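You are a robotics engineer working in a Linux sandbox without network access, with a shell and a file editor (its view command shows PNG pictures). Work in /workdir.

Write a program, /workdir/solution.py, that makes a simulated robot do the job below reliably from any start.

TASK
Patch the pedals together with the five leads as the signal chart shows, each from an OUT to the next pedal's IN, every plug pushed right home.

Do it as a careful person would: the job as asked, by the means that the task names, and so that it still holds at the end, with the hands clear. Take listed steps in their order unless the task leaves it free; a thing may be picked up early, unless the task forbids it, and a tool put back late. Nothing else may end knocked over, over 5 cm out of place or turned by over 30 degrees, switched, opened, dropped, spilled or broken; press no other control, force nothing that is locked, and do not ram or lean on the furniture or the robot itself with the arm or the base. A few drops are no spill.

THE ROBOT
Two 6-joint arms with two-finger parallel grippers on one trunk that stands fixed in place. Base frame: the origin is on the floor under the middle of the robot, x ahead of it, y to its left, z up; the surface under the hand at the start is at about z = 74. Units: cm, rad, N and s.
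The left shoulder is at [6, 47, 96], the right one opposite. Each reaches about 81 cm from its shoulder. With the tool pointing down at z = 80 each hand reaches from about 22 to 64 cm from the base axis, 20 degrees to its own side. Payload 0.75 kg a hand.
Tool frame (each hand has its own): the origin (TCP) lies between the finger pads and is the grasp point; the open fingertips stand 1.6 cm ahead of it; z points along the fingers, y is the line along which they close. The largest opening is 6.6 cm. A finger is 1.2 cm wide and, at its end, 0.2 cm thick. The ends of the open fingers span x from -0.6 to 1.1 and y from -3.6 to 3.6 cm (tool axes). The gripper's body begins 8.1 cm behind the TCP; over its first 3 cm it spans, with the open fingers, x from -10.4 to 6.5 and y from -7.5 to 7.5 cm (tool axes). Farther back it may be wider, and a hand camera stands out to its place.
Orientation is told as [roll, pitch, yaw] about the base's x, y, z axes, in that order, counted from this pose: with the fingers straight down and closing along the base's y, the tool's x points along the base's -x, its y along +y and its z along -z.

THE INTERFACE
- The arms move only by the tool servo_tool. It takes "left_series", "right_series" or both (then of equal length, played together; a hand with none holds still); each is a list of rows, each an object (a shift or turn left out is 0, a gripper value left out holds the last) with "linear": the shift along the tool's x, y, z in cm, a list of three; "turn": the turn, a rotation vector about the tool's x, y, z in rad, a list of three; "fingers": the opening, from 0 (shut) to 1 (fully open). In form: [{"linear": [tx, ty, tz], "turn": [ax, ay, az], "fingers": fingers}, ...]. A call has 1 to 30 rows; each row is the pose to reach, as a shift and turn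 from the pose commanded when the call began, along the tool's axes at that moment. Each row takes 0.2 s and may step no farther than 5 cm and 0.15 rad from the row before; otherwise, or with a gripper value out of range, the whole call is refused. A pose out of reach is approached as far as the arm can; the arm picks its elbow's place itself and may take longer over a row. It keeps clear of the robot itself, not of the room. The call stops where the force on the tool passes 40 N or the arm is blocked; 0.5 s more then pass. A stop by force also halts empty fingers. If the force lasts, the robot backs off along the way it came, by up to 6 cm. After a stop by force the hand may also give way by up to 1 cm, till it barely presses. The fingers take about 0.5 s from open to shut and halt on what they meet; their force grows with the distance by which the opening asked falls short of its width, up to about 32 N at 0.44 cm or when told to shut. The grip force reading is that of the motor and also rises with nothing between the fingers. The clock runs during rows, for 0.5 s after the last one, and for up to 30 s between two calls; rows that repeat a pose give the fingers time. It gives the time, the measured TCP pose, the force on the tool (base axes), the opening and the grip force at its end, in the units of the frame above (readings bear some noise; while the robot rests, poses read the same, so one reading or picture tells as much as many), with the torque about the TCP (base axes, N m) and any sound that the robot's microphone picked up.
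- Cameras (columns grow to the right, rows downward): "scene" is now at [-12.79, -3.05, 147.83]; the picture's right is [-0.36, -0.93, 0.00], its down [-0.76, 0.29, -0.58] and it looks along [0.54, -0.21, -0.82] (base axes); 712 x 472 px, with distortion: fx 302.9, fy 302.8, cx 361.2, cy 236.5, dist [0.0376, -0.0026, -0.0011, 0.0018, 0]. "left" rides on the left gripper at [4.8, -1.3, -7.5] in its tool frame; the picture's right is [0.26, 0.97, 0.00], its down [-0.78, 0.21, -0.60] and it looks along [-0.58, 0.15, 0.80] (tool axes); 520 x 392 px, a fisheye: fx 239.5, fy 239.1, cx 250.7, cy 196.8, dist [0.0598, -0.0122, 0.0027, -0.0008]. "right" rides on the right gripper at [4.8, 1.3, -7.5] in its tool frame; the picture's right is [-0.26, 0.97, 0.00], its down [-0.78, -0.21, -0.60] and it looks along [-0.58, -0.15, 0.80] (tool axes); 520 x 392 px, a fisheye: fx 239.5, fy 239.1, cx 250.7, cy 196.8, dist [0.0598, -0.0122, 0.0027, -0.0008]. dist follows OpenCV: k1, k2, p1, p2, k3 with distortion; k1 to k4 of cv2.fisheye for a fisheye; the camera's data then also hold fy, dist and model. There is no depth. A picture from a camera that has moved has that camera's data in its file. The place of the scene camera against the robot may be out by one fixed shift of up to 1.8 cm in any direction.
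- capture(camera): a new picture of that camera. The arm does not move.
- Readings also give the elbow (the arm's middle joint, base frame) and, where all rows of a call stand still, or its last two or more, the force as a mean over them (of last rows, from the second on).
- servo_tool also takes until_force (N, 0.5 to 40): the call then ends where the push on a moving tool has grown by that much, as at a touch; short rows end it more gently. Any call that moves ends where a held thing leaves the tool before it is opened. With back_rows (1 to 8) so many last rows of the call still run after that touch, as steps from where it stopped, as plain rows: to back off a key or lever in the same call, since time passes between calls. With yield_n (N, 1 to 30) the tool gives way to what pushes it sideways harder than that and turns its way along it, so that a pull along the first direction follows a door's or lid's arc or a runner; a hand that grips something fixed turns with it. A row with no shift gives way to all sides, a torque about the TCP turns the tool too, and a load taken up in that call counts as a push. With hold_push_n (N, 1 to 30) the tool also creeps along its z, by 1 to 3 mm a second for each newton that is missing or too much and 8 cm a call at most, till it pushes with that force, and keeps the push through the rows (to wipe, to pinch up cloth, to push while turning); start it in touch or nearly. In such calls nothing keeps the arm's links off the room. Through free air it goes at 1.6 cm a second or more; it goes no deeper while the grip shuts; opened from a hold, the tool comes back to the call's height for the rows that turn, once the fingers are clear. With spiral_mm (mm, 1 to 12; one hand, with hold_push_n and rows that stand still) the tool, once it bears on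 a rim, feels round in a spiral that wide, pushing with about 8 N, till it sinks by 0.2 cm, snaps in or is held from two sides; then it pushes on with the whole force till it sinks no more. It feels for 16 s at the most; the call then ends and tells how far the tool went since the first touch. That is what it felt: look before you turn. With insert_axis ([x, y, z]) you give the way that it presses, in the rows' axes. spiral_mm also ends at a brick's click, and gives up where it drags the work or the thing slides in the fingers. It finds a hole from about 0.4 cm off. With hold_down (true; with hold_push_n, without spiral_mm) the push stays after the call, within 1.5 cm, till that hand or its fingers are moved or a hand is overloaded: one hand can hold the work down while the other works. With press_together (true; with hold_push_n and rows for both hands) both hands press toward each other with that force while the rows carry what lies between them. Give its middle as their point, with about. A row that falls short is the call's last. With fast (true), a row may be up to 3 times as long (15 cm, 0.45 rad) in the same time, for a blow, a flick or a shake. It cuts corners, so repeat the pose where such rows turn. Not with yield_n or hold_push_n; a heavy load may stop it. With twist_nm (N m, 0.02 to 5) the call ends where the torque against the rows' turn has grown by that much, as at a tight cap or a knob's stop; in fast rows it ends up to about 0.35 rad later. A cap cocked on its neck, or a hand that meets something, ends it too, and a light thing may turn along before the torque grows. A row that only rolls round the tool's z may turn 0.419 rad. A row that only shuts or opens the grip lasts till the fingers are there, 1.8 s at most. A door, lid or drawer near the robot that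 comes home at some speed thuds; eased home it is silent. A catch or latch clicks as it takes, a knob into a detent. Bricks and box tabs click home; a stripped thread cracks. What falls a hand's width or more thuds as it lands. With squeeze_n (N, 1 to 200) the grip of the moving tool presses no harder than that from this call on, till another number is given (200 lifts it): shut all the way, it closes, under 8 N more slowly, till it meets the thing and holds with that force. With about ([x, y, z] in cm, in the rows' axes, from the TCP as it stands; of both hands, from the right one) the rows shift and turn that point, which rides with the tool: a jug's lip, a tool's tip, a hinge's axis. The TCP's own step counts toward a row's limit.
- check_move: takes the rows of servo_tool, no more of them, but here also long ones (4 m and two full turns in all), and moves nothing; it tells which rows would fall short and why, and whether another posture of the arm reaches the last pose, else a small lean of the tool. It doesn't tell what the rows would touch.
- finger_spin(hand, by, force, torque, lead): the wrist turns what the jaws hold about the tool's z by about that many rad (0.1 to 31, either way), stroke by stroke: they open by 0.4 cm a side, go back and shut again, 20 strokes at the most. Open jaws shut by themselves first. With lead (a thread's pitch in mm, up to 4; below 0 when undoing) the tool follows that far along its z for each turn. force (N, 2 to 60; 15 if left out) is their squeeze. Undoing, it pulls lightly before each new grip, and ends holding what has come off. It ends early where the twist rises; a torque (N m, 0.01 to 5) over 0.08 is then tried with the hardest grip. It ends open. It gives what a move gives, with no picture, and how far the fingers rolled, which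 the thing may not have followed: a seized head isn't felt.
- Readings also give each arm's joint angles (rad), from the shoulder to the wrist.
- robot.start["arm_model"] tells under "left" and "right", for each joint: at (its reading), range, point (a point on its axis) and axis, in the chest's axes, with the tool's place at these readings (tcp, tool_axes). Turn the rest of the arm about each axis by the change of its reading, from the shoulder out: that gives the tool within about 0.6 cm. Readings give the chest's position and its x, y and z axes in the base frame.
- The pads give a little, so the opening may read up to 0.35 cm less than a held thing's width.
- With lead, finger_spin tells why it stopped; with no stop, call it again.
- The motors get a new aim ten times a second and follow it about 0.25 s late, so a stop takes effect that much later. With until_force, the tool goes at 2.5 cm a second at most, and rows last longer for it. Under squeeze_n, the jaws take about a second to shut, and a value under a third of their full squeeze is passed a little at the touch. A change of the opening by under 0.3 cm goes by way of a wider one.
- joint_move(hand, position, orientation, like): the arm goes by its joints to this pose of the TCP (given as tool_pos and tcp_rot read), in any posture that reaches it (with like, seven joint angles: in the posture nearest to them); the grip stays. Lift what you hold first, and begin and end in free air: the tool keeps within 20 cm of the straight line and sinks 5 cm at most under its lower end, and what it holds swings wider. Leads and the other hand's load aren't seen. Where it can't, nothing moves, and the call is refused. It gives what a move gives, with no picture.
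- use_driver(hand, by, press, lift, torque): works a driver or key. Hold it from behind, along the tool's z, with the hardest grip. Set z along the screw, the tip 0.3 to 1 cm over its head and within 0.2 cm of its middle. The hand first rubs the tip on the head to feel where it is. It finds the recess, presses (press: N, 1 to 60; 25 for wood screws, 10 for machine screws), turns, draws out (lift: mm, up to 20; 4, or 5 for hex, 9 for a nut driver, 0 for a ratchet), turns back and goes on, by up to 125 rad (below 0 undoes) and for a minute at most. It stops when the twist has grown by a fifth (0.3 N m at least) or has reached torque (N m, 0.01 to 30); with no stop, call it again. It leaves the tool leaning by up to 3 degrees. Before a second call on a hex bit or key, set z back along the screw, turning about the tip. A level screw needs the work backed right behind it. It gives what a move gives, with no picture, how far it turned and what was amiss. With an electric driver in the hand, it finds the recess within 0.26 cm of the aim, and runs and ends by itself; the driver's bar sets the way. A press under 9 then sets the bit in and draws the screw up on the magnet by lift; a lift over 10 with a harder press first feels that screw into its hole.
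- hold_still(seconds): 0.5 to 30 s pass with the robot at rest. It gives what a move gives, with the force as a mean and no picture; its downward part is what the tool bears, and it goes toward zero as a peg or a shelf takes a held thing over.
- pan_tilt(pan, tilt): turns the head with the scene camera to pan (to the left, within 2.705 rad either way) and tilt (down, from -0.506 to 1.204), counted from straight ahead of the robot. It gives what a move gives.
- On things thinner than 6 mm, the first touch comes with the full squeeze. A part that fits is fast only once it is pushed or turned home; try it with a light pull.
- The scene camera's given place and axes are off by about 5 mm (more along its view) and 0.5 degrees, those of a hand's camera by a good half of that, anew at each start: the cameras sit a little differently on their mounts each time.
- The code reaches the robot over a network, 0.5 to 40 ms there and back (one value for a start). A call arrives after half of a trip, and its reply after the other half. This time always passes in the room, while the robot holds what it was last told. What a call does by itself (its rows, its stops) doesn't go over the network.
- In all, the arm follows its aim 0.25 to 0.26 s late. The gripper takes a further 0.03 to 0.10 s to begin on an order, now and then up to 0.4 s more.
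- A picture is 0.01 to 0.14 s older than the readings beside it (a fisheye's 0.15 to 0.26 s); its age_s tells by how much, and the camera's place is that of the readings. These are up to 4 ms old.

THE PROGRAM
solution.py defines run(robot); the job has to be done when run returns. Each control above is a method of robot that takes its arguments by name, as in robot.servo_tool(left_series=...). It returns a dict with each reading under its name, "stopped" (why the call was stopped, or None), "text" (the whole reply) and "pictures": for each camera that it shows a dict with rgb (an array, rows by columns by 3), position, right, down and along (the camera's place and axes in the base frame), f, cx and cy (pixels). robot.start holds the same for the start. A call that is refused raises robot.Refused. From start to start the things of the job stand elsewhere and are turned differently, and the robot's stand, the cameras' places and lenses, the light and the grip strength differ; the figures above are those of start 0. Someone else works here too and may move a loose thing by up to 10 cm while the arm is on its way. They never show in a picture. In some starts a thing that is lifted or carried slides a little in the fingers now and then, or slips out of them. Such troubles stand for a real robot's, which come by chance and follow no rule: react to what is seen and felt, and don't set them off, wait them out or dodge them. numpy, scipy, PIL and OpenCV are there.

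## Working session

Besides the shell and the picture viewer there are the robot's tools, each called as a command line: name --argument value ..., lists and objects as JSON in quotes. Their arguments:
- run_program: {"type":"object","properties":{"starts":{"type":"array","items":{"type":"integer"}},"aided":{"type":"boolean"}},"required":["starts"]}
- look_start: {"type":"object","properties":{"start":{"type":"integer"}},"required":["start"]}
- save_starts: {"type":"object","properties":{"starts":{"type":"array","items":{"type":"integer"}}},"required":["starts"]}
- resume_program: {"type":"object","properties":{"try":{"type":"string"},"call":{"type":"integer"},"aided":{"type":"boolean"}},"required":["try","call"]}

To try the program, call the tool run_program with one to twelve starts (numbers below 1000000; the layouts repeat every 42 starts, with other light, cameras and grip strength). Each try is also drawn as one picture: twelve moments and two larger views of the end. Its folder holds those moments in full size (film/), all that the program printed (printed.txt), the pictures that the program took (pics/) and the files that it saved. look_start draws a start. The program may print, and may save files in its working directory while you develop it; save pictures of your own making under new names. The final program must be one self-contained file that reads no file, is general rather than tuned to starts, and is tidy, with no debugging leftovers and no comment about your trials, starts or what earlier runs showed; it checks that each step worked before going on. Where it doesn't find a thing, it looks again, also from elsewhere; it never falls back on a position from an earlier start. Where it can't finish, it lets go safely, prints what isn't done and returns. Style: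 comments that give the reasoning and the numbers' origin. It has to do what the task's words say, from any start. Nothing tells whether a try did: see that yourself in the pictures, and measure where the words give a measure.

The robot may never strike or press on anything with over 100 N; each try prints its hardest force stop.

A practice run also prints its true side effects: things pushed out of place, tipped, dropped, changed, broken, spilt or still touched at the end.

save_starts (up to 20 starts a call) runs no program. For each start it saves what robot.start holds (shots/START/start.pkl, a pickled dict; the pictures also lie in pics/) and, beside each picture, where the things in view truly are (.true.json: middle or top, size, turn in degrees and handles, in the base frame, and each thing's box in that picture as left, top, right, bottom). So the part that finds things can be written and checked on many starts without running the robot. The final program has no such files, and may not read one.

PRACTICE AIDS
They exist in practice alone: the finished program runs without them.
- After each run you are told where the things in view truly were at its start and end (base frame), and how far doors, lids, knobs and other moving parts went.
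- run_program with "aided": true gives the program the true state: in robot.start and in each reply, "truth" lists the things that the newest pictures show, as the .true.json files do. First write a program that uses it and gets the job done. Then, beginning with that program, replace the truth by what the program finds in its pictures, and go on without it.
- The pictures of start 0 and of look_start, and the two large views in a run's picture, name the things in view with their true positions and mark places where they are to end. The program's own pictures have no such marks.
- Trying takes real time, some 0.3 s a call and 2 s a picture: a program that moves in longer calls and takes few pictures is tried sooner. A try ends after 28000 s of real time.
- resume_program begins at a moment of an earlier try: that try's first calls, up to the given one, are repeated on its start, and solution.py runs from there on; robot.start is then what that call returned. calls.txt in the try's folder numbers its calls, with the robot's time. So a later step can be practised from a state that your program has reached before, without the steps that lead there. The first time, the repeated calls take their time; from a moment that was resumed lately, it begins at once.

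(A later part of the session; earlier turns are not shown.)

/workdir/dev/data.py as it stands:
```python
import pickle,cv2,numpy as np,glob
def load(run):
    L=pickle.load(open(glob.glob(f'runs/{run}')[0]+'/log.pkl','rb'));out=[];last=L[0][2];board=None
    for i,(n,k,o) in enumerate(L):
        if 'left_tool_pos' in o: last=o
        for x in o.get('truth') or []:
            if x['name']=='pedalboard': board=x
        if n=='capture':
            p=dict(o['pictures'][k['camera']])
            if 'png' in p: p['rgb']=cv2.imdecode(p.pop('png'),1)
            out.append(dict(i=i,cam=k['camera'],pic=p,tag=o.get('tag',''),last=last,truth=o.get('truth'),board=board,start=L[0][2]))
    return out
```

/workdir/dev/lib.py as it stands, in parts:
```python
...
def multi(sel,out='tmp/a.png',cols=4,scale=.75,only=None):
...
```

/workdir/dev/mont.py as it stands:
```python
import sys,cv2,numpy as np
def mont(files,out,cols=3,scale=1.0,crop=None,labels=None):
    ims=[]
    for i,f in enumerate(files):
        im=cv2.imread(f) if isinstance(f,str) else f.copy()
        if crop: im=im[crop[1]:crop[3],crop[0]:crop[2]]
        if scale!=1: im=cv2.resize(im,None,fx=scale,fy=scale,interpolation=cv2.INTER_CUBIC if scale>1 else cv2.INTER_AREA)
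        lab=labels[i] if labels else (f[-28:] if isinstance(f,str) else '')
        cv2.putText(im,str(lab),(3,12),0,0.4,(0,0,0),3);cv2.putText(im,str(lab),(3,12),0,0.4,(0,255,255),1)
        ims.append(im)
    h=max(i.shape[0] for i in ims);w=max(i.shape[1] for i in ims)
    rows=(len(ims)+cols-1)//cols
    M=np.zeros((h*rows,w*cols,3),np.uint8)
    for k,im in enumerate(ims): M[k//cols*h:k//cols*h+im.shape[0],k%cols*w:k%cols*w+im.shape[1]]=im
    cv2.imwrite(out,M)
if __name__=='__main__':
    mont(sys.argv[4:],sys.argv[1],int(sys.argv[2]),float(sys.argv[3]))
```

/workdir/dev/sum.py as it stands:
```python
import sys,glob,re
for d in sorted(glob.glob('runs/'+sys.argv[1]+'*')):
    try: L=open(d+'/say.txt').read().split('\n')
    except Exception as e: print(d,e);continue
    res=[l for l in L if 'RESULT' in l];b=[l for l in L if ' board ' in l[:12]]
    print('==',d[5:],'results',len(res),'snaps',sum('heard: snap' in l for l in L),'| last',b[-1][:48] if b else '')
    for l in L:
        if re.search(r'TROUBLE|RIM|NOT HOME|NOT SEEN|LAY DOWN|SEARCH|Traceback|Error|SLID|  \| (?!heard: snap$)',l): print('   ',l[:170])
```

run_program --starts '[67,134,162,175,179,174,170,205,185,188,201,178]' --aided true

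```text
start 67: the program ran to its end; ended at 1128 s after 621 calls; force stops 4, the hardest at 40 N; side effects: none; picture: runs/022_start67/film.png
truly, at the start (base frame, cm): red patch lead middle [21.2, 9.9, 74.4]; red plug middle [32.9, 13.5, 74.6], turned -86.0 degrees; red plug middle [33.1, 8.1, 74.7], turned -85.0 degrees; yellow patch lead middle [30.4, 7.2, 74.3]; yellow plug middle [42.1, 10.1, 74.6], turned -89.0 degrees; yellow plug middle [42.2, 4.9, 74.6], turned -89.0 degrees; blue patch lead middle [28.4, -10.8, 74.5]; blue plug middle [37.9, -3.2, 74.6], turned -62.0 degrees; blue plug middle [40.1, -7.7, 74.7], turned -63.0 degrees; white patch lead middle [28.7, -14.4, 74.5]; white plug middle [41.4, -15.3, 74.6], turned -105.0 degrees; white plug middle [38.6, -20.4, 74.6], turned -104.0 degrees; green patch lead middle [21.2, -34.1, 74.3]; green plug middle [32.3, -29.4, 74.6], turned -79.0 degrees; green plug middle [33.3, -34.5, 74.6], turned -79.0 degrees; pedalboard middle [54.7, -1.9, 78.5], turned -88.0 degrees
truly, at the end (base frame, cm): red patch lead middle [37.4, 10.7, 76.6]; red plug middle [47.8, 18.6, 78.6], turned -85.0 degrees; red plug middle [48.9, 3.9, 78.6], turned -86.0 degrees; yellow patch lead middle [33.7, 6.6, 74.3]; yellow plug middle [45.1, 10.5, 74.6], turned -85.0 degrees; yellow plug middle [45.7, 5.1, 74.6], turned -83.0 degrees; blue patch lead middle [38.1, 1.3, 76.6]; blue plug middle [48.5, 9.4, 78.6], turned -85.0 degrees; blue plug middle [49.6, -5.3, 78.6], turned -86.0 degrees; white patch lead middle [40.3, -16.6, 77.9]; white plug middle [49.9, -8.9, 78.6], turned 95.0 degrees; white plug middle [51.0, -23.6, 78.6], turned 94.0 degrees; green patch lead middle [39.7, -21.5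, 76.4]; green plug middle [50.3, -14.5, 78.6], turned -86.0 degrees; green plug middle [51.2, -27.2, 78.6], turned -86.0 degrees; scrap tray middle [36.5, 75.3, 75.5], turned -90.0 degrees
Not done: something kept the fingers from the yellow plug. Jacks without their plug: CHORUS OUT, FUZZ IN.

start 134: the program ran to its end; ended at 834 s after 516 calls; force stops 12, the hardest at 40 N; side effects: none; picture: runs/022_start134/film.png
truly, at the start (base frame, cm): red patch lead middle [47.5, 38.7, 74.3]; red plug middle [58.2, 44.4, 74.6], turned -75.0 degrees; red plug middle [59.6, 39.3, 74.6], turned -75.0 degrees; yellow patch lead middle [35.5, 25.6, 74.3]; yellow plug middle [47.3, 23.1, 74.6], turned -114.0 degrees; yellow plug middle [45.1, 18.4, 74.6], turned -114.0 degrees; blue patch lead middle [31.4, 12.2, 74.3]; blue plug middle [43.4, 10.6, 74.6], turned -110.0 degrees; blue plug middle [41.6, 5.7, 74.6], turned -110.0 degrees; white patch lead middle [35.5, -11.7, 74.3]; white plug middle [46.2, -6.1, 74.6], turned -75.0 degrees; white plug middle [47.6, -11.1, 74.6], turned -74.0 degrees; green patch lead middle [33.0, -26.7, 74.3]; green plug middle [42.0, -18.7, 74.6], turned -61.0 degrees; green plug middle [44.6, -23.3, 74.6], turned -60.0 degrees; pedalboard middle [60.1, 4.3, 78.5], turned -88.0 degrees
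truly, at the end (base frame, cm): red patch lead middle [44.8, 13.5, 77.7]; red plug middle [55.0, 7.3, 78.6], turned -90.0 degrees; red plug middle [54.9, 20.1, 78.6], turned -89.0 degrees; yellow patch lead middle [44.0, 18.1, 76.6]; yellow plug middle [54.8, 25.7, 78.6], turned -89.0 degrees; yellow plug middle [54.9, 10.9, 78.6], turned -90.0 degrees; blue patch lead middle [44.0, 9.0, 76.6]; blue plug middle [54.9, 16.5, 78.6], turned -89.0 degrees; blue plug middle [55.0, 1.7, 78.6], turned -90.0 degrees; white patch lead middle [44.1, -9.2, 77.1]; white plug middle [55.0, -1.9, 78.6], turned -89.0 degrees; white plug middle [55.1, -16.7, 78.6], turned -90.0 degrees; green patch lead middle [43.8, -13.9, 77.2]; green plug middle [55.1, -7.5, 78.6], turned -89.0 degrees; green plug middle [55.2, -20.3, 78.6], turned -90.0 degrees; valve holder middle [46.5, -75.4, 75.3], turned -90.0 degrees
All five leads are patched, and every plug was seen right home.
0 troubles

start 162: the program ran to its end; ended at 1118 s after 654 calls; force stops 5, the hardest at 41 N; side effects: none; picture: runs/022_start162/film.png
truly, at the start (base frame, cm): red patch lead middle [14.3, 12.0, 74.3]; red plug middle [24.5, 18.4, 74.6], turned -70.0 degrees; red plug middle [26.3, 13.5, 74.6], turned -70.0 degrees; yellow patch lead middle [23.3, 9.3, 74.3]; yellow plug middle [35.5, 10.7, 74.6], turned -111.0 degrees; yellow plug middle [33.7, 5.9, 74.6], turned -111.0 degrees; blue patch lead middle [23.4, -2.3, 74.3]; blue plug middle [35.3, 0.0, 74.6], turned -92.0 degrees; blue plug middle [35.2, -5.2, 74.6], turned -92.0 degrees; white patch lead middle [20.6, -18.2, 74.3]; white plug middle [31.7, -13.3, 74.6], turned -78.0 degrees; white plug middle [32.7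, -18.4, 74.6], turned -78.0 degrees; green patch lead middle [22.2, -39.3, 74.3]; green plug middle [32.8, -33.6, 74.6], turned -74.0 degrees; green plug middle [34.2, -38.6, 74.6], turned -74.0 degrees; pedalboard middle [49.0, -10.2, 78.5], turned -91.0 degrees
truly, at the end (base frame, cm): red patch lead middle [31.4, -7.8, 76.5]; red plug middle [35.6, 0.6, 74.6], turned -71.0 degrees; red plug middle [43.0, -4.4, 78.6], turned -92.0 degrees; yellow patch lead middle [32.5, -2.8, 76.9]; yellow plug middle [43.7, 4.7, 78.6], turned -92.0 degrees; yellow plug middle [43.2, -8.1, 78.6], turned -91.0 degrees; blue patch lead middle [32.3, -5.8, 76.7]; blue plug middle [43.6, 1.1, 78.6], turned -92.0 degrees; blue plug middle [43.0, -13.6, 78.6], turned -93.0 degrees; white patch lead middle [31.5, -24.3, 77.2]; white plug middle [42.9, -17.3, 78.6], turned -92.0 degrees; white plug middle [42.2, -32.0, 78.6], turned -93.0 degrees; green patch lead middle [31.2, -28.8, 77.0]; green plug middle [42.7, -22.9, 78.6], turned -92.0 degrees; green plug middle [42.1, -35.6, 78.6], turned -93.0 degrees; scrap tray middle [31.5, 75.3, 75.5], turned -90.0 degrees
Not done: the right arm did not get to where it was sent. Jacks without their plug: TUNER OUT, CHORUS IN.

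start 175: the program ran to its end; ended at 818 s after 342 calls; force stops 0; side effects: none; picture: runs/022_start175/film.png
truly, at the start (base frame, cm): red patch lead middle [22.8, 26.5, 74.3]; red plug middle [32.0, 34.3, 74.6], turned -62.0 degrees; red plug middle [34.4, 29.7, 74.6], turned -62.0 degrees; yellow patch lead middle [21.9, 18.5, 74.3]; yellow plug middle [33.0, 23.1, 74.6], turned -80.0 degrees; yellow plug middle [33.9, 18.0, 74.6], turned -80.0 degrees; blue patch lead middle [23.8, 4.2, 74.4]; blue plug middle [33.1, 12.0, 74.6], turned -62.0 degrees; blue plug middle [35.5, 7.3, 74.6], turned -63.0 degrees; white patch lead middle [19.6, 3.5, 74.6]; white plug middle [31.4, 0.1, 74.7], turned -115.0 degrees; white plug middle [28.4, -4.3, 74.7], turned -118.0 degrees; green patch lead middle [19.6, -18.0, 74.3]; green plug middle [31.5, -15.7, 74.6], turned -91.0 degrees; green plug middle [31.3, -20.9, 74.6], turned -91.0 degrees; pedalboard middle [48.7, 9.4, 78.5], turned -91.0 degrees
truly, at the end (base frame, cm): red patch lead middle [22.8, 26.5, 74.3]; red plug middle [32.0, 34.3, 74.6], turned -62.0 degrees; red plug middle [34.4, 29.7, 74.6], turned -62.0 degrees; yellow patch lead middle [25.2, -6.4, 75.9]; yellow plug middle [25.2, 9.5, 74.7], turned -14.0 degrees; yellow plug middle [40.0, -11.6, 78.5], turned -93.0 degrees; blue patch lead middle [27.1, 3.7, 74.3]; blue plug middle [35.4, 12.8, 74.6], turned -56.0 degrees; blue plug middle [37.8, 8.8, 74.6], turned -51.0 degrees; white patch lead middle [25.2, 0.9, 75.5]; white plug middle [42.1, 3.1, 78.6], turned -91.0 degrees; white plug middle [19.0, -13.8, 74.7], turned -171.0 degrees; green patch lead middle [19.6, -18.0, 74.3]; green plug middle [31.5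, -15.7, 74.6], turned -91.0 degrees; green plug middle [31.3, -20.9, 74.6], turned -91.0 degrees; valve holder middle [36.5, -75.4, 75.3], turned -90.0 degrees
Not done: the white plug moved as the fingers came near. Jacks without their plug: TUNER OUT, CHORUS IN, CHORUS OUT, FUZZ IN, FUZZ OUT, DRIVE IN, ECHO IN, ECHO OUT, REVERB IN.

start 179: the program ran to its end; ended at 866 s after 537 calls; force stops 0; side effects: none; picture: runs/022_start179/film.png
truly, at the start (base frame, cm): red patch lead middle [19.0, 45.3, 74.3]; red plug middle [30.7, 42.3, 74.6], turned -117.0 degrees; red plug middle [28.4, 37.6, 74.6], turned -117.0 degrees; yellow patch lead middle [18.5, 25.8, 74.3]; yellow plug middle [30.3, 28.0, 74.6], turned -92.0 degrees; yellow plug middle [30.2, 22.8, 74.6], turned -92.0 degrees; blue patch lead middle [23.4, 10.3, 74.3]; blue plug middle [34.5, 15.0, 74.6], turned -80.0 degrees; blue plug middle [35.6, 10.0, 74.6], turned -78.0 degrees; white patch lead middle [21.0, 7.9, 74.5]; white plug middle [32.4, 3.6, 74.6], turned -124.0 degrees; white plug middle [29.1, -1.0, 74.6], turned -122.0 degrees; green patch lead middle [22.7, -7.7, 74.3]; green plug middle [34.0, -12.0, 74.6], turned -123.0 degrees; green plug middle [31.1, -16.4, 74.6], turned -123.0 degrees; pedalboard middle [51.3, 17.8, 78.5], turned -93.0 degrees
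truly, at the end (base frame, cm): red patch lead middle [34.8, 32.6, 77.1]; red plug middle [46.4, 39.3, 78.6], turned -93.0 degrees; red plug middle [45.4, 24.6, 78.6], turned -94.0 degrees; yellow patch lead middle [34.7, 28.0, 76.4]; yellow plug middle [46.1, 33.7, 78.6], turned -93.0 degrees; yellow plug middle [45.3, 21.0, 78.6], turned -94.0 degrees; blue patch lead middle [34.5, 23.4, 76.8]; blue plug middle [45.9, 30.1, 78.6], turned -93.0 degrees; blue plug middle [45.0, 15.4, 78.6], turned -94.0 degrees; white patch lead middle [33.4, 5.0, 76.7]; white plug middle [44.8, 11.7, 78.6], turned -93.0 degrees; white plug middle [43.9, -3.0, 78.6], turned -94.0 degrees; green patch lead middle [32.8, 0.5, 77.2]; green plug middle [44.4, 6.2, 78.6], turned -93.0 degrees; green plug middle [43.7, -6.6, 78.6], turned -94.0 degrees; valve holder middle [36.5, -70.4, 75.3], turned -90.0 degrees
All five leads are patched, and every plug was seen right home.
2 troubles

start 174: the program ran to its end; ended at 841 s after 542 calls; force stops 8, the hardest at 40 N; side effects: none; picture: runs/022_start174/film.png
truly, at the start (base frame, cm): red patch lead middle [23.9, 45.0, 74.3]; red plug middle [35.6, 41.9, 74.6], turned -117.0 degrees; red plug middle [33.2, 37.3, 74.6], turned -117.0 degrees; yellow patch lead middle [23.6, 28.7, 74.3]; yellow plug middle [35.7, 27.7, 74.6], turned -107.0 degrees; yellow plug middle [34.1, 22.7, 74.6], turned -107.0 degrees; blue patch lead middle [30.4, 13.1, 74.3]; blue plug middle [42.1, 16.3, 74.6], turned -87.0 degrees; blue plug middle [42.4, 11.1, 74.6], turned -87.0 degrees; white patch lead middle [27.3, -2.3, 74.5]; white plug middle [36.8, 5.1, 74.6], turned -64.0 degrees; white plug middle [39.1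, 0.4, 74.6], turned -65.0 degrees; green patch lead middle [22.7, -5.2, 74.4]; green plug middle [34.3, -8.5, 74.6], turned -118.0 degrees; green plug middle [31.9, -13.3, 74.6], turned -118.0 degrees; pedalboard middle [54.3, 11.7, 78.5], turned -91.0 degrees
truly, at the end (base frame, cm): red patch lead middle [38.0, 24.5, 77.2]; red plug middle [48.8, 32.4, 78.6], turned -87.0 degrees; red plug middle [49.4, 17.6, 78.6], turned -88.0 degrees; yellow patch lead middle [38.0, 19.9, 77.1]; yellow plug middle [49.0, 26.8, 78.6], turned -87.0 degrees; yellow plug middle [49.6, 14.0, 78.6], turned -88.0 degrees; blue patch lead middle [38.4, 15.4, 76.9]; blue plug middle [49.2, 23.2, 78.6], turned -87.0 degrees; blue plug middle [49.8, 8.4, 78.6], turned -88.0 degrees; white patch lead middle [39.4, -7.7, 76.5]; white plug middle [50.2, -0.8, 78.6], turned -87.0 degrees; white plug middle [50.7, -13.6, 78.6], turned -88.0 degrees; green patch lead middle [39.4, -3.2, 76.6]; green plug middle [49.9, 4.8, 78.6], turned -87.0 degrees; green plug middle [50.6, -10.0, 78.6], turned -88.0 degrees; valve holder middle [41.5, -70.4, 75.3], turned -90.0 degrees
All five leads are patched, and every plug was seen right home.
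0 troubles

start 170: the program ran to its end; ended at 822 s after 528 calls; force stops 1, the hardest at 40 N; side effects: none; picture: runs/022_start170/film.png
truly, at the start (base frame, cm): red patch lead middle [23.4, 32.1, 74.3]; red plug middle [35.3, 29.9, 74.6], turned -113.0 degrees; red plug middle [33.2, 25.1, 74.6], turned -113.0 degrees; yellow patch lead middle [24.4, 12.2, 74.3]; yellow plug middle [34.5, 18.8, 74.6], turned -69.0 degrees; yellow plug middle [36.4, 13.9, 74.6], turned -69.0 degrees; blue patch lead middle [28.1, 1.3, 74.4]; blue plug middle [38.9, 7.0, 74.6], turned -74.0 degrees; blue plug middle [40.1, 2.0, 74.6], turned -74.0 degrees; white patch lead middle [33.2, -3.5, 74.5]; white plug middle [44.1, -8.3, 74.6], turned -125.0 degrees; white plug middle [42.1, -11.5, 74.6], turned -120.0 degrees; green patch lead middle [32.6, -27.3, 74.3]; green plug middle [44.6, -26.0, 74.6], turned -96.0 degrees; green plug middle [44.0, -31.2, 74.6], turned -96.0 degrees; pedalboard middle [57.2, 0.3, 78.5], turned -91.0 degrees
truly, at the end (base frame, cm): red patch lead middle [39.8, 14.2, 77.2]; red plug middle [51.1, 21.5, 78.6], turned -90.0 degrees; red plug middle [50.8, 6.8, 78.6], turned -91.0 degrees; yellow patch lead middle [39.6, 9.8, 77.1]; yellow plug middle [51.0, 16.0, 78.6], turned -91.0 degrees; yellow plug middle [50.8, 3.2, 78.6], turned -91.0 degrees; blue patch lead middle [39.9, 5.3, 76.6]; blue plug middle [51.0, 12.4, 78.6], turned -91.0 degrees; blue plug middle [50.7, -2.4, 78.6], turned -91.0 degrees; white patch lead middle [39.7, -13.4, 76.5]; white plug middle [50.6, -6.0, 78.6], turned -91.0 degrees; white plug middle [50.4, -20.8, 78.6], turned -91.0 degrees; green patch lead middle [39.1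, -17.8, 77.2]; green plug middle [50.5, -11.6, 78.6], turned -91.0 degrees; green plug middle [50.3, -24.4, 78.6], turned -91.0 degrees
All five leads are patched, and every plug was seen right home.
0 troubles

start 205: the program ran to its end; ended at 748 s after 483 calls; force stops 0; side effects: none; picture: runs/022_start205/film.png
truly, at the start (base frame, cm): red patch lead middle [41.1, 40.9, 74.3]; red plug middle [53.2, 40.6, 74.6], turned -104.0 degrees; red plug middle [52.0, 35.5, 74.6], turned -104.0 degrees; yellow patch lead middle [26.1, 16.7, 74.3]; yellow plug middle [38.1, 17.9, 74.6], turned -97.0 degrees; yellow plug middle [37.5, 12.8, 74.6], turned -97.0 degrees; blue patch lead middle [27.9, 3.9, 74.3]; blue plug middle [40.0, 4.5, 74.6], turned -100.0 degrees; blue plug middle [39.1, -0.7, 74.6], turned -100.0 degrees; white patch lead middle [30.5, -5.8, 74.3]; white plug middle [42.4, -7.9, 74.6], turned -112.0 degrees; white plug middle [40.4, -12.7, 74.6], turned -112.0 degrees; green patch lead middle [30.7, -23.3, 74.3]; green plug middle [42.6, -21.6, 74.6], turned -94.0 degrees; green plug middle [42.2, -26.8, 74.6], turned -94.0 degrees; pedalboard middle [54.3, 1.5, 78.5], turned -90.0 degrees
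truly, at the end (base frame, cm): red patch lead middle [37.7, 10.6, 77.4]; red plug middle [47.8, 4.3, 78.6], turned -90.0 degrees; red plug middle [47.8, 17.1, 78.6], turned -89.0 degrees; yellow patch lead middle [36.9, 15.3, 76.5]; yellow plug middle [47.7, 22.7, 78.6], turned -89.0 degrees; yellow plug middle [47.8, 7.9, 78.6], turned -90.0 degrees; blue patch lead middle [36.6, 6.1, 77.2]; blue plug middle [47.8, 13.5, 78.6], turned -89.0 degrees; blue plug middle [47.8, -1.3, 78.6], turned -90.0 degrees; white patch lead middle [37.2, -11.6, 76.3]; white plug middle [47.9, -4.9, 78.6], turned -90.0 degrees; white plug middle [47.9, -19.7, 78.6], turned -90.0 degrees; green patch lead middle [36.6, -16.9, 77.0]; green plug middle [47.8, -10.5, 78.6], turned -90.0 degrees; green plug middle [47.9, -23.3, 78.6], turned -90.0 degrees; valve holder middle [41.5, -80.4, 75.3], turned -90.0 degrees
All five leads are patched, and every plug was seen right home.
0 troubles

start 185: the program ran to its end; ended at 997 s after 619 calls; force stops 1, the hardest at 40 N; side effects: none; picture: runs/022_start185/film.png
truly, at the start (base frame, cm): red patch lead middle [25.5, 36.8, 74.3]; red plug middle [37.0, 33.2, 74.6], turned -120.0 degrees; red plug middle [34.4, 28.7, 74.6], turned -120.0 degrees; yellow patch lead middle [20.2, 5.8, 74.3]; yellow plug middle [30.8, 11.5, 74.6], turned -74.0 degrees; yellow plug middle [32.3, 6.5, 74.6], turned -74.0 degrees; blue patch lead middle [20.6, -2.7, 74.3]; blue plug middle [32.6, -1.2, 74.6], turned -95.0 degrees; blue plug middle [32.1, -6.4, 74.6], turned -95.0 degrees; white patch lead middle [24.1, -7.7, 74.5]; white plug middle [35.4, -12.0, 74.6], turned -124.0 degrees; white plug middle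 [32.5, -16.4, 74.6], turned -123.0 degrees; green patch lead middle [25.0, -32.6, 74.3]; green plug middle [36.7, -29.8, 74.6], turned -89.0 degrees; green plug middle [36.9, -35.0, 74.6], turned -89.0 degrees; pedalboard middle [50.1, -1.0, 78.5], turned -86.0 degrees
truly, at the end (base frame, cm): red patch lead middle [31.6, 11.4, 77.8]; red plug middle [42.4, 19.7, 78.6], turned -86.0 degrees; red plug middle [43.3, 5.0, 78.6], turned -86.0 degrees; yellow patch lead middle [32.3, 1.8, 78.1]; yellow plug middle [42.9, 10.5, 78.6], turned -86.0 degrees; yellow plug middle [43.8, -4.2, 78.6], turned -87.0 degrees; blue patch lead middle [32.4, 7.1, 77.3]; blue plug middle [42.7, 14.1, 78.6], turned -86.0 degrees; blue plug middle [43.5, 1.4, 78.6], turned 93.0 degrees; white patch lead middle [33.7, -15.9, 76.6]; white plug middle [44.1, -7.8, 78.6], turned -86.0 degrees; white plug middle [45.0, -22.6, 78.6], turned -87.0 degrees; green patch lead middle [33.5, -20.5, 77.1]; green plug middle [44.4, -13.4, 78.6], turned -86.0 degrees; green plug middle [45.2, -26.2, 78.6], turned -87.0 degrees
All five leads are patched, and every plug was seen right home.
2 troubles

start 188: the program ran to its end; ended at 838 s after 525 calls; force stops 1, the hardest at 40 N; side effects: none; picture: runs/022_start188/film.png
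truly, at the start (base frame, cm): red patch lead middle [30.4, 30.6, 74.3]; red plug middle [39.9, 38.1, 74.6], turned -65.0 degrees; red plug middle [42.2, 33.4, 74.6], turned -64.0 degrees; yellow patch lead middle [32.7, 21.3, 74.3]; yellow plug middle [44.4, 24.2, 74.6], turned -89.0 degrees; yellow plug middle [44.5, 19.0, 74.6], turned -88.0 degrees; blue patch lead middle [28.3, -0.4, 74.5]; blue plug middle [40.2, 2.7, 74.6], turned -87.0 degrees; blue plug middle [40.1, -2.0, 74.6], turned -85.0 degrees; white patch lead middle [34.2, -3.5, 74.7]; white plug middle [44.1, -8.3, 74.7], turned 72.0 degrees; white plug middle [42.5, -11.9, 74.7], turned 38.0 degrees; green patch lead middle [22.1, -20.7, 74.3]; green plug middle [33.8, -17.8, 74.6], turned -88.0 degrees; green plug middle [34.0, -23.0, 74.6], turned -88.0 degrees; pedalboard middle [57.0, 2.0, 78.5], turned -92.0 degrees
truly, at the end (base frame, cm): red patch lead middle [39.8, 16.2, 77.0]; red plug middle [51.1, 23.4, 78.6], turned -91.0 degrees; red plug middle [50.7, 8.6, 78.6], turned -92.0 degrees; yellow patch lead middle [39.5, 11.7, 77.1]; yellow plug middle [51.0, 17.8, 78.6], turned -92.0 degrees; yellow plug middle [50.6, 5.0, 78.6], turned -92.0 degrees; blue patch lead middle [39.8, 7.1, 76.5]; blue plug middle [50.9, 14.2, 78.6], turned -91.0 degrees; blue plug middle [50.4, -0.6, 78.6], turned -92.0 degrees; white patch lead middle [40.1, -11.5, 77.8]; white plug middle [50.3, -4.2, 78.6], turned 90.0 degrees; white plug middle [49.9, -19.0, 78.6], turned 88.0 degrees; green patch lead middle [38.8, -15.3, 77.1]; green plug middle [50.2, -9.8, 78.6], turned -92.0 degrees; green plug middle [49.8, -22.6, 78.6], turned -92.0 degrees
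All five leads are patched, and every plug was seen right home.
1 troubles

start 201: the program ran to its end; ended at 909 s after 575 calls; force stops 3, the hardest at 40 N; side effects: none; picture: runs/022_start201/film.png
truly, at the start (base frame, cm): red patch lead middle [22.3, 14.3, 74.5]; red plug middle [31.7, 21.9, 74.6], turned -64.0 degrees; red plug middle [34.1, 17.1, 74.6], turned -63.0 degrees; yellow patch lead middle [19.3, 11.4, 74.4]; yellow plug middle [31.3, 9.7, 74.6], turned -110.0 degrees; yellow plug middle [29.4, 4.8, 74.6], turned -109.0 degrees; blue patch lead middle [24.9, -4.0, 74.3]; blue plug middle [36.3, 0.0, 74.6], turned -83.0 degrees; blue plug middle [37.0, -5.2, 74.6], turned -83.0 degrees; white patch lead middle [24.8, -11.6, 74.3]; white plug middle [36.8, -10.0, 74.6], turned -94.0 degrees; white plug middle [36.4, -15.1, 74.6], turned -94.0 degrees; green patch lead middle [24.4, -36.6, 74.3]; green plug middle [33.3, -28.4, 74.6], turned -60.0 degrees; green plug middle [35.9, -32.9, 74.6], turned -60.0 degrees; pedalboard middle [49.0, -4.7, 78.5], turned -90.0 degrees
truly, at the end (base frame, cm): red patch lead middle [31.4, 0.1, 77.1]; red plug middle [42.4, 7.2, 78.6], turned -89.0 degrees; red plug middle [42.6, -7.6, 78.6], turned -90.0 degrees; yellow patch lead middle [31.4, 8.8, 77.0]; yellow plug middle [42.4, 16.4, 78.6], turned -89.0 degrees; yellow plug middle [42.5, 1.6, 78.6], turned -90.0 degrees; blue patch lead middle [31.3, 4.4, 76.7]; blue plug middle [42.4, 10.8, 78.6], turned -89.0 degrees; blue plug middle [42.5, -2.0, 78.6], turned -90.0 degrees; white patch lead middle [31.6, -18.7, 77.1]; white plug middle [42.6, -11.2, 78.6], turned -89.0 degrees; white plug middle [42.7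, -26.0, 78.6], turned -90.0 degrees; green patch lead middle [31.4, -23.2, 77.1]; green plug middle [42.6, -16.8, 78.6], turned -89.0 degrees; green plug middle [42.7, -29.6, 78.6], turned -90.0 degrees; scrap tray middle [31.5, 75.3, 75.5], turned -90.0 degrees
All five leads are patched, and every plug was seen right home.
3 troubles

start 178: the program ran to its end; ended at 773 s after 501 calls; force stops 1, the hardest at 40 N; side effects: none; picture: runs/022_start178/film.png
truly, at the start (base frame, cm): red patch lead middle [30.3, 27.4, 74.3]; red plug middle [40.7, 33.6, 74.6], turned -72.0 degrees; red plug middle [42.4, 28.7, 74.6], turned -71.0 degrees; yellow patch lead middle [30.0, 13.5, 74.3]; yellow plug middle [41.9, 15.6, 74.6], turned -93.0 degrees; yellow plug middle [41.7, 10.4, 74.6], turned -93.0 degrees; blue patch lead middle [28.7, -2.1, 74.3]; blue plug middle [40.0, 2.5, 74.6], turned -80.0 degrees; blue plug middle [40.9, -2.7, 74.6], turned -80.0 degrees; white patch lead middle [30.6, -13.4, 74.3]; white plug middle [42.2, -10.0, 74.6], turned -86.0 degrees; white plug middle [42.5, -15.2, 74.6], turned -86.0 degrees; green patch lead middle [30.9, -25.7, 74.3]; green plug middle [42.7, -23.4, 74.6], turned -91.0 degrees; green plug middle [42.6, -28.6, 74.6], turned -91.0 degrees; pedalboard middle [56.8, 1.1, 78.5], turned -91.0 degrees
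truly, at the end (base frame, cm): red patch lead middle [40.8, 15.2, 77.6]; red plug middle [50.5, 7.6, 78.6], turned -92.0 degrees; red plug middle [50.9, 22.4, 78.6], turned -91.0 degrees; yellow patch lead middle [39.3, 10.4, 77.1]; yellow plug middle [50.7, 16.8, 78.6], turned -91.0 degrees; yellow plug middle [50.4, 4.0, 78.6], turned -92.0 degrees; blue patch lead middle [39.3, 6.2, 77.3]; blue plug middle [50.6, 13.2, 78.6], turned -91.0 degrees; blue plug middle [50.3, -1.6, 78.6], turned -92.0 degrees; white patch lead middle [39.0, -12.4, 77.0]; white plug middle [50.2, -5.2, 78.6], turned -91.0 degrees; white plug middle [49.8, -20.0, 78.6], turned -92.0 degrees; green patch lead middle [38.6, -16.8, 77.1]; green plug middle [50.1, -10.8, 78.6], turned -91.0 degrees; green plug middle [49.7, -23.6, 78.6], turned -92.0 degrees; valve holder middle [41.5, -80.4, 75.3], turned -90.0 degrees
All five leads are patched, and every plug was seen right home.
0 troubles
```

```bash
cd /workdir; python3 dev/sum.py 022 | grep -v "SEARCH\|stopped in" | cut -c1-130 | head -120; python3 dev/t_hoist2.py 022; python3 dev/t_push.py 022 | grep start
```

```text
== 022_start134 results 10 snaps 10 | last 494 board 0.91 [ 1.37  0.37  0.   -0.03] [(61.5,
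    68 NOT HOME blue 3 3.1
== 022_start162 results 8 snaps 9 | last 647 board 0.93 [ 0.63 -0.75  0.   -0.02] [(49.6,
    435 NOT HOME red 4 2.8000000000000003
    437 TROUBLE the fingers shut to 0.0 cm on the red plug
    458   TARGET RING NOT SEEN
    465 RIM
    467   TARGET RING NOT SEEN
    474 RIM
    476   TARGET RING NOT SEEN
    483 RIM
    485   TARGET RING NOT SEEN
    492 RIM
    494   TARGET RING NOT SEEN
    501 RIM
    502 LAY DOWN red [29.08  7.44 74.65 -0.07]
    505 TROUBLE the red plug does not find CHORUS IN
    525   TARGET RING NOT SEEN
    532 RIM
    534   TARGET RING NOT SEEN
    541 RIM
    543   in hand -0.15 nod 0.06 score 0.61 SLID
    543   TARGET RING NOT SEEN
    550 RIM
    552   TARGET RING NOT SEEN
    559 RIM
    561   in hand -0.10 nod 0.08 score 0.60 SLID
    561   TARGET RING NOT SEEN
    568 RIM
    569 LAY DOWN red [ 31.09 -12.47  74.65  -0.07]
    572 TROUBLE the red plug does not find CHORUS IN
    577 TROUBLE the red plug is not where it seemed to be
    583 TROUBLE the red plug is not where it seemed to be
    587 TROUBLE the right arm did not get to where it was sent
    602 TROUBLE something kept the fingers from the red plug
    618 TROUBLE something kept the fingers from the red plug
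    633 TROUBLE something kept the fingers from the red plug
    644 TROUBLE the right arm did not get to where it was sent
    650 TROUBLE the right arm did not get to where it was sent
== 022_start170 results 10 snaps 10 | last 506 board 0.94 [-0.   -0.02  0.    0.  ] [(57.3,
    109 RIM
    120 RIM
== 022_start174 results 10 snaps 10 | last 520 board 0.92 [ 1.87 -0.5   0.    0.06] [(56.2,
    209 RIM
    234 NOT HOME white 11 2.275
    320   in hand -0.08 nod -0.05 score 0.64 SLID
== 022_start175 results 1 snaps 1 | last 327 board 0.95 [-0.01  0.01  0.   -0.  ] [(48.7,
    85   in hand -0.13 nod 0.07 score 0.60 SLID
    120 TROUBLE the white plug is not where it seemed to be
    125 TROUBLE the white plug is not where it seemed to be
    172   in hand 0.05 nod -0.05 score 0.39 SLID
    174   in hand 0.05 nod -0.06 score 0.42 SLID
    198 TROUBLE the white plug is not in ECHO IN
    203 TROUBLE the white plug is not where it seemed to be
    218 TROUBLE the white plug moved as the fingers came near
    241 TROUBLE the fingers shut to 0.0 cm on the white plug
    257 TROUBLE the white plug moved as the fingers came near
    271 TROUBLE the white plug moved as the fingers came near
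    285 TROUBLE the white plug moved as the fingers came near
    308 TROUBLE the fingers shut to 0.46 cm on the white plug
    325 TROUBLE something kept the fingers from the white plug
    339 TROUBLE the white plug moved as the fingers came near
== 022_start178 results 10 snaps 10 | last 479 board 0.95 [ 0.03 -0.01  0.    0.  ] [(56.9,
    181 RIM
    193 RIM
== 022_start179 results 10 snaps 10 | last 515 board 0.94 [ 0.33  0.02  0.   -0.01] [(51.7,
    85 TROUBLE the white plug lies out of reach
    261   in hand -0.05 nod -0.07 score 0.82 SLID
    263   in hand 0.03 nod 0.06 score 0.84 SLID
    304   in hand -0.08 nod -0.05 score 0.74 SLID
== 022_start185 results 10 snaps 10 | last 597 board 0.94 [ 0.   -0.01  0.   -0.  ] [(50.2,
    55   in hand -0.08 nod 0.05 score 0.66 SLID
    290 RIM
    300 RIM
    344 LAY DOWN blue [38.23  4.4  74.65  0.06]
    371   in hand -0.35 nod -0.02 score 0.42 SLID
    373   TARGET RING NOT SEEN
    396 NOT HOME blue 5 2.95
    414 TROUBLE the blue plug is not in CHORUS OUT
== 022_start188 results 10 snaps 10 | last 503 board 0.94 [ 0.02 -0.    0.   -0.  ] [(57.0,
    95 TROUBLE the fingers shut to 0.0 cm on the blue plug
== 022_start201 results 10 snaps 10 | last 553 board 0.94 [ 0.05  0.02  0.   -0.  ] [(49.0,
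    376   in hand -0.03 nod -0.06 score 0.68 SLID
== 022_start205 results 10 snaps 10 | last 461 board 0.94 [0.01 0.01 0.   0.  ] [(54.3, 1.5
== 022_start67 results 8 snaps 8 | last 608 board 0.93 [ 1.24 -0.33  0.    0.04] [(55.9,
    328 TROUBLE something kept the fingers from the yellow plug
    356   in hand 0.00 nod 0.07 score 0.26 SLID
    356 LAY DOWN white [ 30.97 -26.94  74.65   0.02]
    359 TROUBLE the white plug has slid in the fingers
    390   in hand -0.08 nod -0.06 score 0.41 SLID
    414 NOT HOME white 10 1.4249999999999998
    491 TROUBLE something kept the fingers from the yellow plug
    503 TROUBLE something kept the fingers from the yellow plug
    515 TROUBLE something kept the fingers from the yellow plug
    527 TROUBLE something kept the fingers from the yellow plug
    540 TROUBLE something kept the fingers from the yellow plug
    545 TROUBLE the yellow plug is not where it seemed to be
    558 TROUBLE something kept the fingers from the yellow plug
    570 TROUBLE something kept the fingers from the yellow plug
    582 TROUBLE something kept the fingers from the yellow plug
    594 TROUBLE something kept the fingers from the yellow plug
    606 TROUBLE something kept the fingers from the yellow plug
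    618 TROUBLE something kept the fingers from the yellow plug
022_start170 whi 10 -16.1  14.7 z 5.4 t  9 | -23.6  19.0 z 5.7 t  7 | -23.9  14.2 z 0.7 t 91 | -23.7  14.1 z 0.7 t 91 h 1.38] 0.81
022_start170 blu  3 -27.9 -18.4 z 5.4 t  9 | -19.0 -14.5 z 4.4 t  6 | -21.1 -18.5 z 0.6 t 90 | -20.1 -18.4 z 0.6 t 90 h -1.61] 0.83
022_start174 whi  8 -28.3  -3.4 z 4.8 t  4 | -23.5 -17.5 z 5.4 t  6 | -22.1 -17.9 z 0.7 t 88 | -21.1 -18.3 z 0.7 t 87 h -1.5 ] 0.71
022_start174 gre 10 -28.9   6.2 z 5.6 t  5 | -22.7  18.2 z 4.6 t  5 | -22.1  17.9 z 0.7 t 90 | -21.1  17.9 z 0.7 t 90 h 1.72] 0.79
022_start175 whi  7 -20.8  -2.4 z 5.0 t 12 | -23.3 -18.4 z 5.1 t  6 | -23.3 -17.3 z 0.7 t 91 | -23.3 -17.3 z 0.7 t 91 h -1.43] 0.54
022_start179 whi  7 -23.7  -4.3 z 5.7 t  5 | -22.3 -17.0 z 5.8 t  4 | -23.1 -15.3 z 0.7 t 91 | -22.7 -15.2 z 0.8 t 89 h -1.35] 0.74
022_start179 blu  3 -26.7 -22.6 z 5.4 t  7 | -22.7 -19.6 z 5.2 t  7 | -22.2 -19.8 z 0.6 t 90 | -21.3 -19.7 z 0.6 t 90 h -1.69] 0.81
022_start185 whi  7 -19.2   0.3 z 5.0 t  7 | -20.8 -14.8 z 5.3 t  4 | -18.7 -17.1 z 0.6 t 90 | -18.1 -17.1 z 0.6 t 90 h -1.32] 0.81
022_start185 blu  5 ? | -16.3  18.5 z 2.6 t 43 | -18.4  16.5 z 0.7 t 90 | -11.2  15.3 z 0.6 t 90 h 0.78] 0.8
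022_start185 blu  5 -16.6   3.1 z 6.0 t 14 | -22.6  12.9 z 5.7 t 15 | -19.4  10.2 z 0.6 t 90 | -18.7   9.9 z 0.7 t 87 h 1.4 ] 0.79
022_start188 blu  3 -17.4 -15.7 z 3.5 t 10 | -18.3 -15.8 z 3.5 t  6 | -18.2 -14.4 z 0.7 t 86 | -18.2 -14.4 z 0.7 t 87 h -0.84] 0.69
022_start188 whi 10 -18.8  21.6 z 6.9 t  4 | -23.6  15.8 z 6.6 t  2 | -15.0  10.5 z 0.7 t 84 | -14.2   9.8 z 0.6 t 90 h 1.76] 0.82
022_start201 red  3 -18.1   8.5 z 3.5 t 10 | -20.2 -17.8 z 3.8 t  5 | -20.1 -18.7 z 0.6 t 90 | -19.5 -18.8 z 0.6 t 90 h -1.43] 0.66
022_start201 yel  4 -24.6   8.2 z 5.3 t  5 | -21.4  17.1 z 5.6 t  6 | -21.4  16.5 z 0.7 t 90 | -20.5  16.4 z 0.7 t 90 h 1.56] 0.66
022_start67 red  4 -29.0   5.4 z 5.6 t  5 | -20.2  15.6 z 5.2 t  4 | -18.2  18.4 z 0.6 t 90 | -17.8  17.9 z 0.6 t 90 h 1.3 ] 0.69
022_start67 blu  3 -19.7 -19.8 z 3.5 t 11 | -19.5 -16.6 z 3.5 t  2 | -20.0 -17.7 z 0.7 t 87 | -19.9 -17.6 z 0.7 t 89 h -1.38] 0.73
022_start67 whi 10 -15.0  13.9 z 8.9 t  5 |  -5.0  16.7 z 7.4 t  4 |  -6.5  16.1 z 1.6 t 65 |  -8.8  18.8 z 1.1 t 76 h 3.19] 0.72
022_start67 whi 10  -6.3   9.0 z 8.1 t  7 | -22.6 -16.2 z 7.8 t  3 | -20.3 -16.9 z 0.6 t 90 | -19.4 -16.8 z 0.6 t 90 h -1.64] 0.78
022_start134 68 3 8.0 True slide 0.71 [ 0.01 -0.02  0.    0.33  0.23] [(0.1, 'left', array([18.,  0., -0.]))]
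022_start134 84 3 16.0 False slide 1.48 [-0.12 -0.01  0.    0.8   0.3 ] [(0.1, 'left', array([18.,  0., -0.]))]
022_start162 435 4 14.0 False slide 1.87 [-0.11 -0.03  0.2  -0.47  0.67] [(9.3, 'left', array([ -3.,   0., -30.]))]
022_start170 145 7 14.0 True slide 0.08 [ 0.   -0.19 -0.07  0.6  -0.37] [(1.0, 'right', array([18.,  0., 10.]))]
022_start174 122 6 16.0 True slide 0.14 [-0.05 -0.02 -0.2   0.6   0.43] [(0.2, 'left', array([18.,  0., -0.]))]
022_start174 234 11 12.0 False slide 1.26 [ 0.03 -0.23 -0.1   0.17  0.2 ] [(1.4, 'right', array([11.,  0.,  0.]))]
022_start174 250 11 12.0 True slide 1.62 [ 0.13 -0.03  0.    0.3   0.07] [(1.4, 'right', array([11.,  0.,  0.]))]
022_start174 347 7 14.0 True slide 0.21 [-0.07 -0.   -0.13  0.33  0.1 ] [(4.6, 'left', array([ 18.,   9., -20.]))]
022_start174 391 5 14.0 True slide 0.08 [-0.04 -0.04 -0.17  0.47  0.33] [(0.5, 'left', array([11.,  0., -0.]))]
022_start174 518 1 8.0 True slide 0.49 [-0.02 -0.07 -0.33  0.37  0.  ] [(0.0, 'left', array([18.,  0., -0.]))]
022_start175 194 10 6.0 False slide 2.80 [-0.22 -0.01 -0.13 -0.03 -0.4 ] [(6.4, 'left', array([ 25.,   0., -30.]))]
022_start185 327 3 16.0 True slide 0.10 [-0.01  0.02 -0.03  0.5   0.43] [(0.0, 'left', array([18.,  0., -0.]))]
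022_start185 396 5 8.0 False slide 0.43 [-0.35  0.23 -0.47  0.   -0.53] [(0.6, 'left', array([ 18.,   0., -10.]))]
022_start185 410 5 6.0 False slide 0.20 [-0.12  0.   -0.13  0.2  -0.17] [(0.6, 'left', array([ 18.,   0., -10.]))]
/022_start67 85 4 14.0 True slide -0.05 [-0.07 -0.15 -0.27  0.33  0.3 ] [(0.9, 'left', array([ 18.,   0., -10.]))]
/022_start67 414 10 12.0 False slide 1.04 [-0.09 -0.29 -0.03  0.73 -0.23] [(1.7, 'right', array([18.,  9.,  0.]))]
/022_start67 433 10 8.0 True slide 0.59 [ 0.06 -0.01 -0.1   0.33 -0.13] [(1.7, 'right', array([18.,  9.,  0.]))]
```

```bash
cd /workdir && awk '$1>=112 && $1<=245' runs/022_start175/say.txt | grep -v " to \[\| push " | cut -c1-150 | head -90; python3 -c "
exec(open('dev/lib.py').read())
multi([('022_start175',range(115,220))],cols=4,scale=.7,only=('hover','low','held','high','stage'))"
```

```text
112 board 0.95 [-0.01 -0.01  0.    0.  ] [(48.7, 9.4, 78.5, -1.0, 0)]
112   seen green [ 31.09 -16.16  74.65  -0.03] 1.02
112   seen green [ 31.02 -21.41  74.65  -0.02] 1.01
112   seen yellow [33.17 17.75 74.65  0.2 ] 0.96
112   seen red [31.09 34.03 74.65  0.47] 0.95
112   seen yellow [32.16 22.92 74.65  0.2 ] 0.94
112   seen red [33.52 29.38 74.65  0.48] 0.93
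112   seen blue [34.81 12.47 74.65  0.59] 0.83
112   seen blue [37.19  8.41 74.65  0.66] 0.8
114   seen green [ 31.03 -16.11  74.65  -0.02] 0.97
114   seen blue [37.05  8.54 74.65  0.7 ] 0.88
114 SEARCH [ -8.  -13.8   0. ] ['green', 'blue']
116   seen green [ 31.59 -16.12  74.65  -0.08] 0.76
116   seen white [ 18.58 -14.26  74.65  -1.45] 0.75
116 SEARCH [-19.  -13.8   0. ] ['green', 'white']
117 choose [(110.8, 'right', array([-17., -17.,  10.]))]
117 choose [(110.1, 'right', array([-17., -17.]))]
117 choose [(0.0, 'right', array([18.,  0.]))]
119   hover [ 18.7  -14.21  74.65  -1.43] 0.54
120 TROUBLE the white plug is not where it seemed to be
122 board 0.95 [-0.01 -0.01  0.    0.  ] [(48.7, 9.4, 78.5, -1.0, 0)]
122   seen green [ 31.09 -16.16  74.65  -0.03] 1.02
122   seen green [ 31.03 -21.43  74.65  -0.03] 1.01
122   seen yellow [33.17 17.75 74.65  0.2 ] 0.96
122   seen blue [34.81 12.47 74.65  0.59] 0.95
122   seen red [31.06 34.03 74.65  0.47] 0.95
122   seen yellow [32.16 22.92 74.65  0.2 ] 0.94
122   seen red [33.52 29.38 74.65  0.48] 0.94
122   seen blue [37.19  8.41 74.65  0.66] 0.92
122   seen white [35.28  3.3  74.65 -0.1 ] 0.58
122 choose [(1.0, 'right', array([18.,  0.,  0.]))]
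124   hover [32.83  2.27 74.65 -0.11] 0.55
125 TROUBLE the white plug is not where it seemed to be
127 board 0.95 [-0.01 -0.01  0.    0.  ] [(48.7, 9.4, 78.5, -1.0, 0)]
127   seen green [ 31.09 -16.16  74.65  -0.03] 1.02
127   seen green [ 31.03 -21.43  74.65  -0.03] 1.01
127   seen yellow [33.17 17.75 74.65  0.2 ] 0.96
127   seen blue [34.81 12.47 74.65  0.59] 0.95
127   seen red [31.09 34.03 74.65  0.47] 0.95
127   seen yellow [32.16 22.92 74.65  0.2 ] 0.94
127   seen red [33.52 29.38 74.65  0.48] 0.94
127   seen blue [37.21  8.43 74.65  0.66] 0.92
129   seen green [ 31.06 -16.08  74.65  -0.02] 0.97
129   seen blue [37.1   8.59 74.65  0.7 ] 0.87
129 SEARCH [ -8.  -13.8   0. ] ['green', 'blue']
131   seen green [ 31.24 -16.07  74.65  -0.05] 0.86
131 SEARCH [-19.  -13.8   0. ] ['green']
133   seen green [ 30.99 -16.11  74.65  -0.01] 0.97
133   seen green [ 30.96 -21.33  74.65  -0.02] 0.97
133 SEARCH [ -8.  -27.8   0. ] ['green']
136   seen blue [34.57 12.31 74.65  0.61] 0.99
136   seen blue [36.97  8.28 74.65  0.69] 0.99
136   seen yellow [33.03 17.65 74.65  0.19] 0.98
136 SEARCH [-8.   0.2  0. ] ['blue', 'yellow']
139   seen green [ 31.01 -16.03  74.65  -0.02] 0.99
139   seen green [ 30.97 -21.27  74.65  -0.02] 0.98
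139 SEARCH [-19.  -27.8   0. ] ['green']
142   seen blue [34.61 12.31 74.65  0.6 ] 0.98
142   seen yellow [33.06 17.64 74.65  0.2 ] 0.97
142   seen blue [37.05  8.29 74.65  0.68] 0.96
142 SEARCH [-19.    0.2   0. ] ['blue', 'yellow']
145   seen green [ 30.88 -21.23  74.65  -0.  ] 0.97
145 SEARCH [ -8.  -41.8   0. ] ['green']
148   seen red [30.96 33.84 74.65  0.5 ] 1.0
148   seen red [33.46 29.26 74.65  0.5 ] 0.99
148   seen blue [34.59 12.25 74.65  0.6 ] 0.98
148   seen yellow [33.01 17.52 74.65  0.18] 0.96
148   seen yellow [32.06 22.68 74.65  0.18] 0.95
148 SEARCH [-8.  14.2  0. ] ['red', 'blue', 'yellow']
151 SEARCH [-19.  -41.8   0. ] []
154   seen red [31.03 33.88 74.65  0.49] 0.98
154   seen yellow [32.11 22.69 74.65  0.19] 0.97
154   seen red [33.49 29.26 74.65  0.49] 0.97
154   seen white [35.61 17.76 74.65  0.1 ] 0.55
154 SEARCH [-19.   14.2   0. ] ['red', 'yellow', 'white']
155 choose [(6.4, 'left', array([ 25.,   0., -30.]))]
157   hover [35.46 18.04 74.65  0.17] 0.52
161   low [35.68 18.19 74.65  0.19] 0.5 grip -1.5 2.5 0.0
168   touch 0.16 usual 0.24
170   held 0.99 [ 0.3  -0.15 -0.09  0.  ] 0.61 [(42.1, 3.1, 78.6, -1.0, 91), (19.0, -13.8, 74.7, -81.0, 91)]
172   in hand 0.05 nod -0.05 score 0.39 SLID
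172   rings [10] [] moved [ 0.21 -0.08  0.    0.  ]
174   in hand 0.05 nod -0.06 score 0.42 SLID
174   rings [10] [] moved [0.39 0.05 0.   0.  ]
177   aim 0 0 [-0.49 -0.12 -0.07] TRUE d 3.01 l 14.79 v -0.06 yaw 0 tilt 91
194   rings [8, 9, 11] [10] moved [-0.59 -0.01  0.   -0.  ]
194   rings [8, 9, 11] [10] moved [ 0.04  0.01  0.   -0.  ]
194   seat 10 [-1.05  0.06 -0.03  0.  ] 0.21 TRUE d 3.01 l 14.79 v -0.06 yaw 0 tilt 91
196   rings [11] [10] moved [ 0.02 -0.01  0.    0.  ]
196   seat 10 [-1.2   0.1  -0.02  0.  ] 0.28 TRUE d 3.01 l 14.79 v -0.06 yaw 0 tilt 91
```

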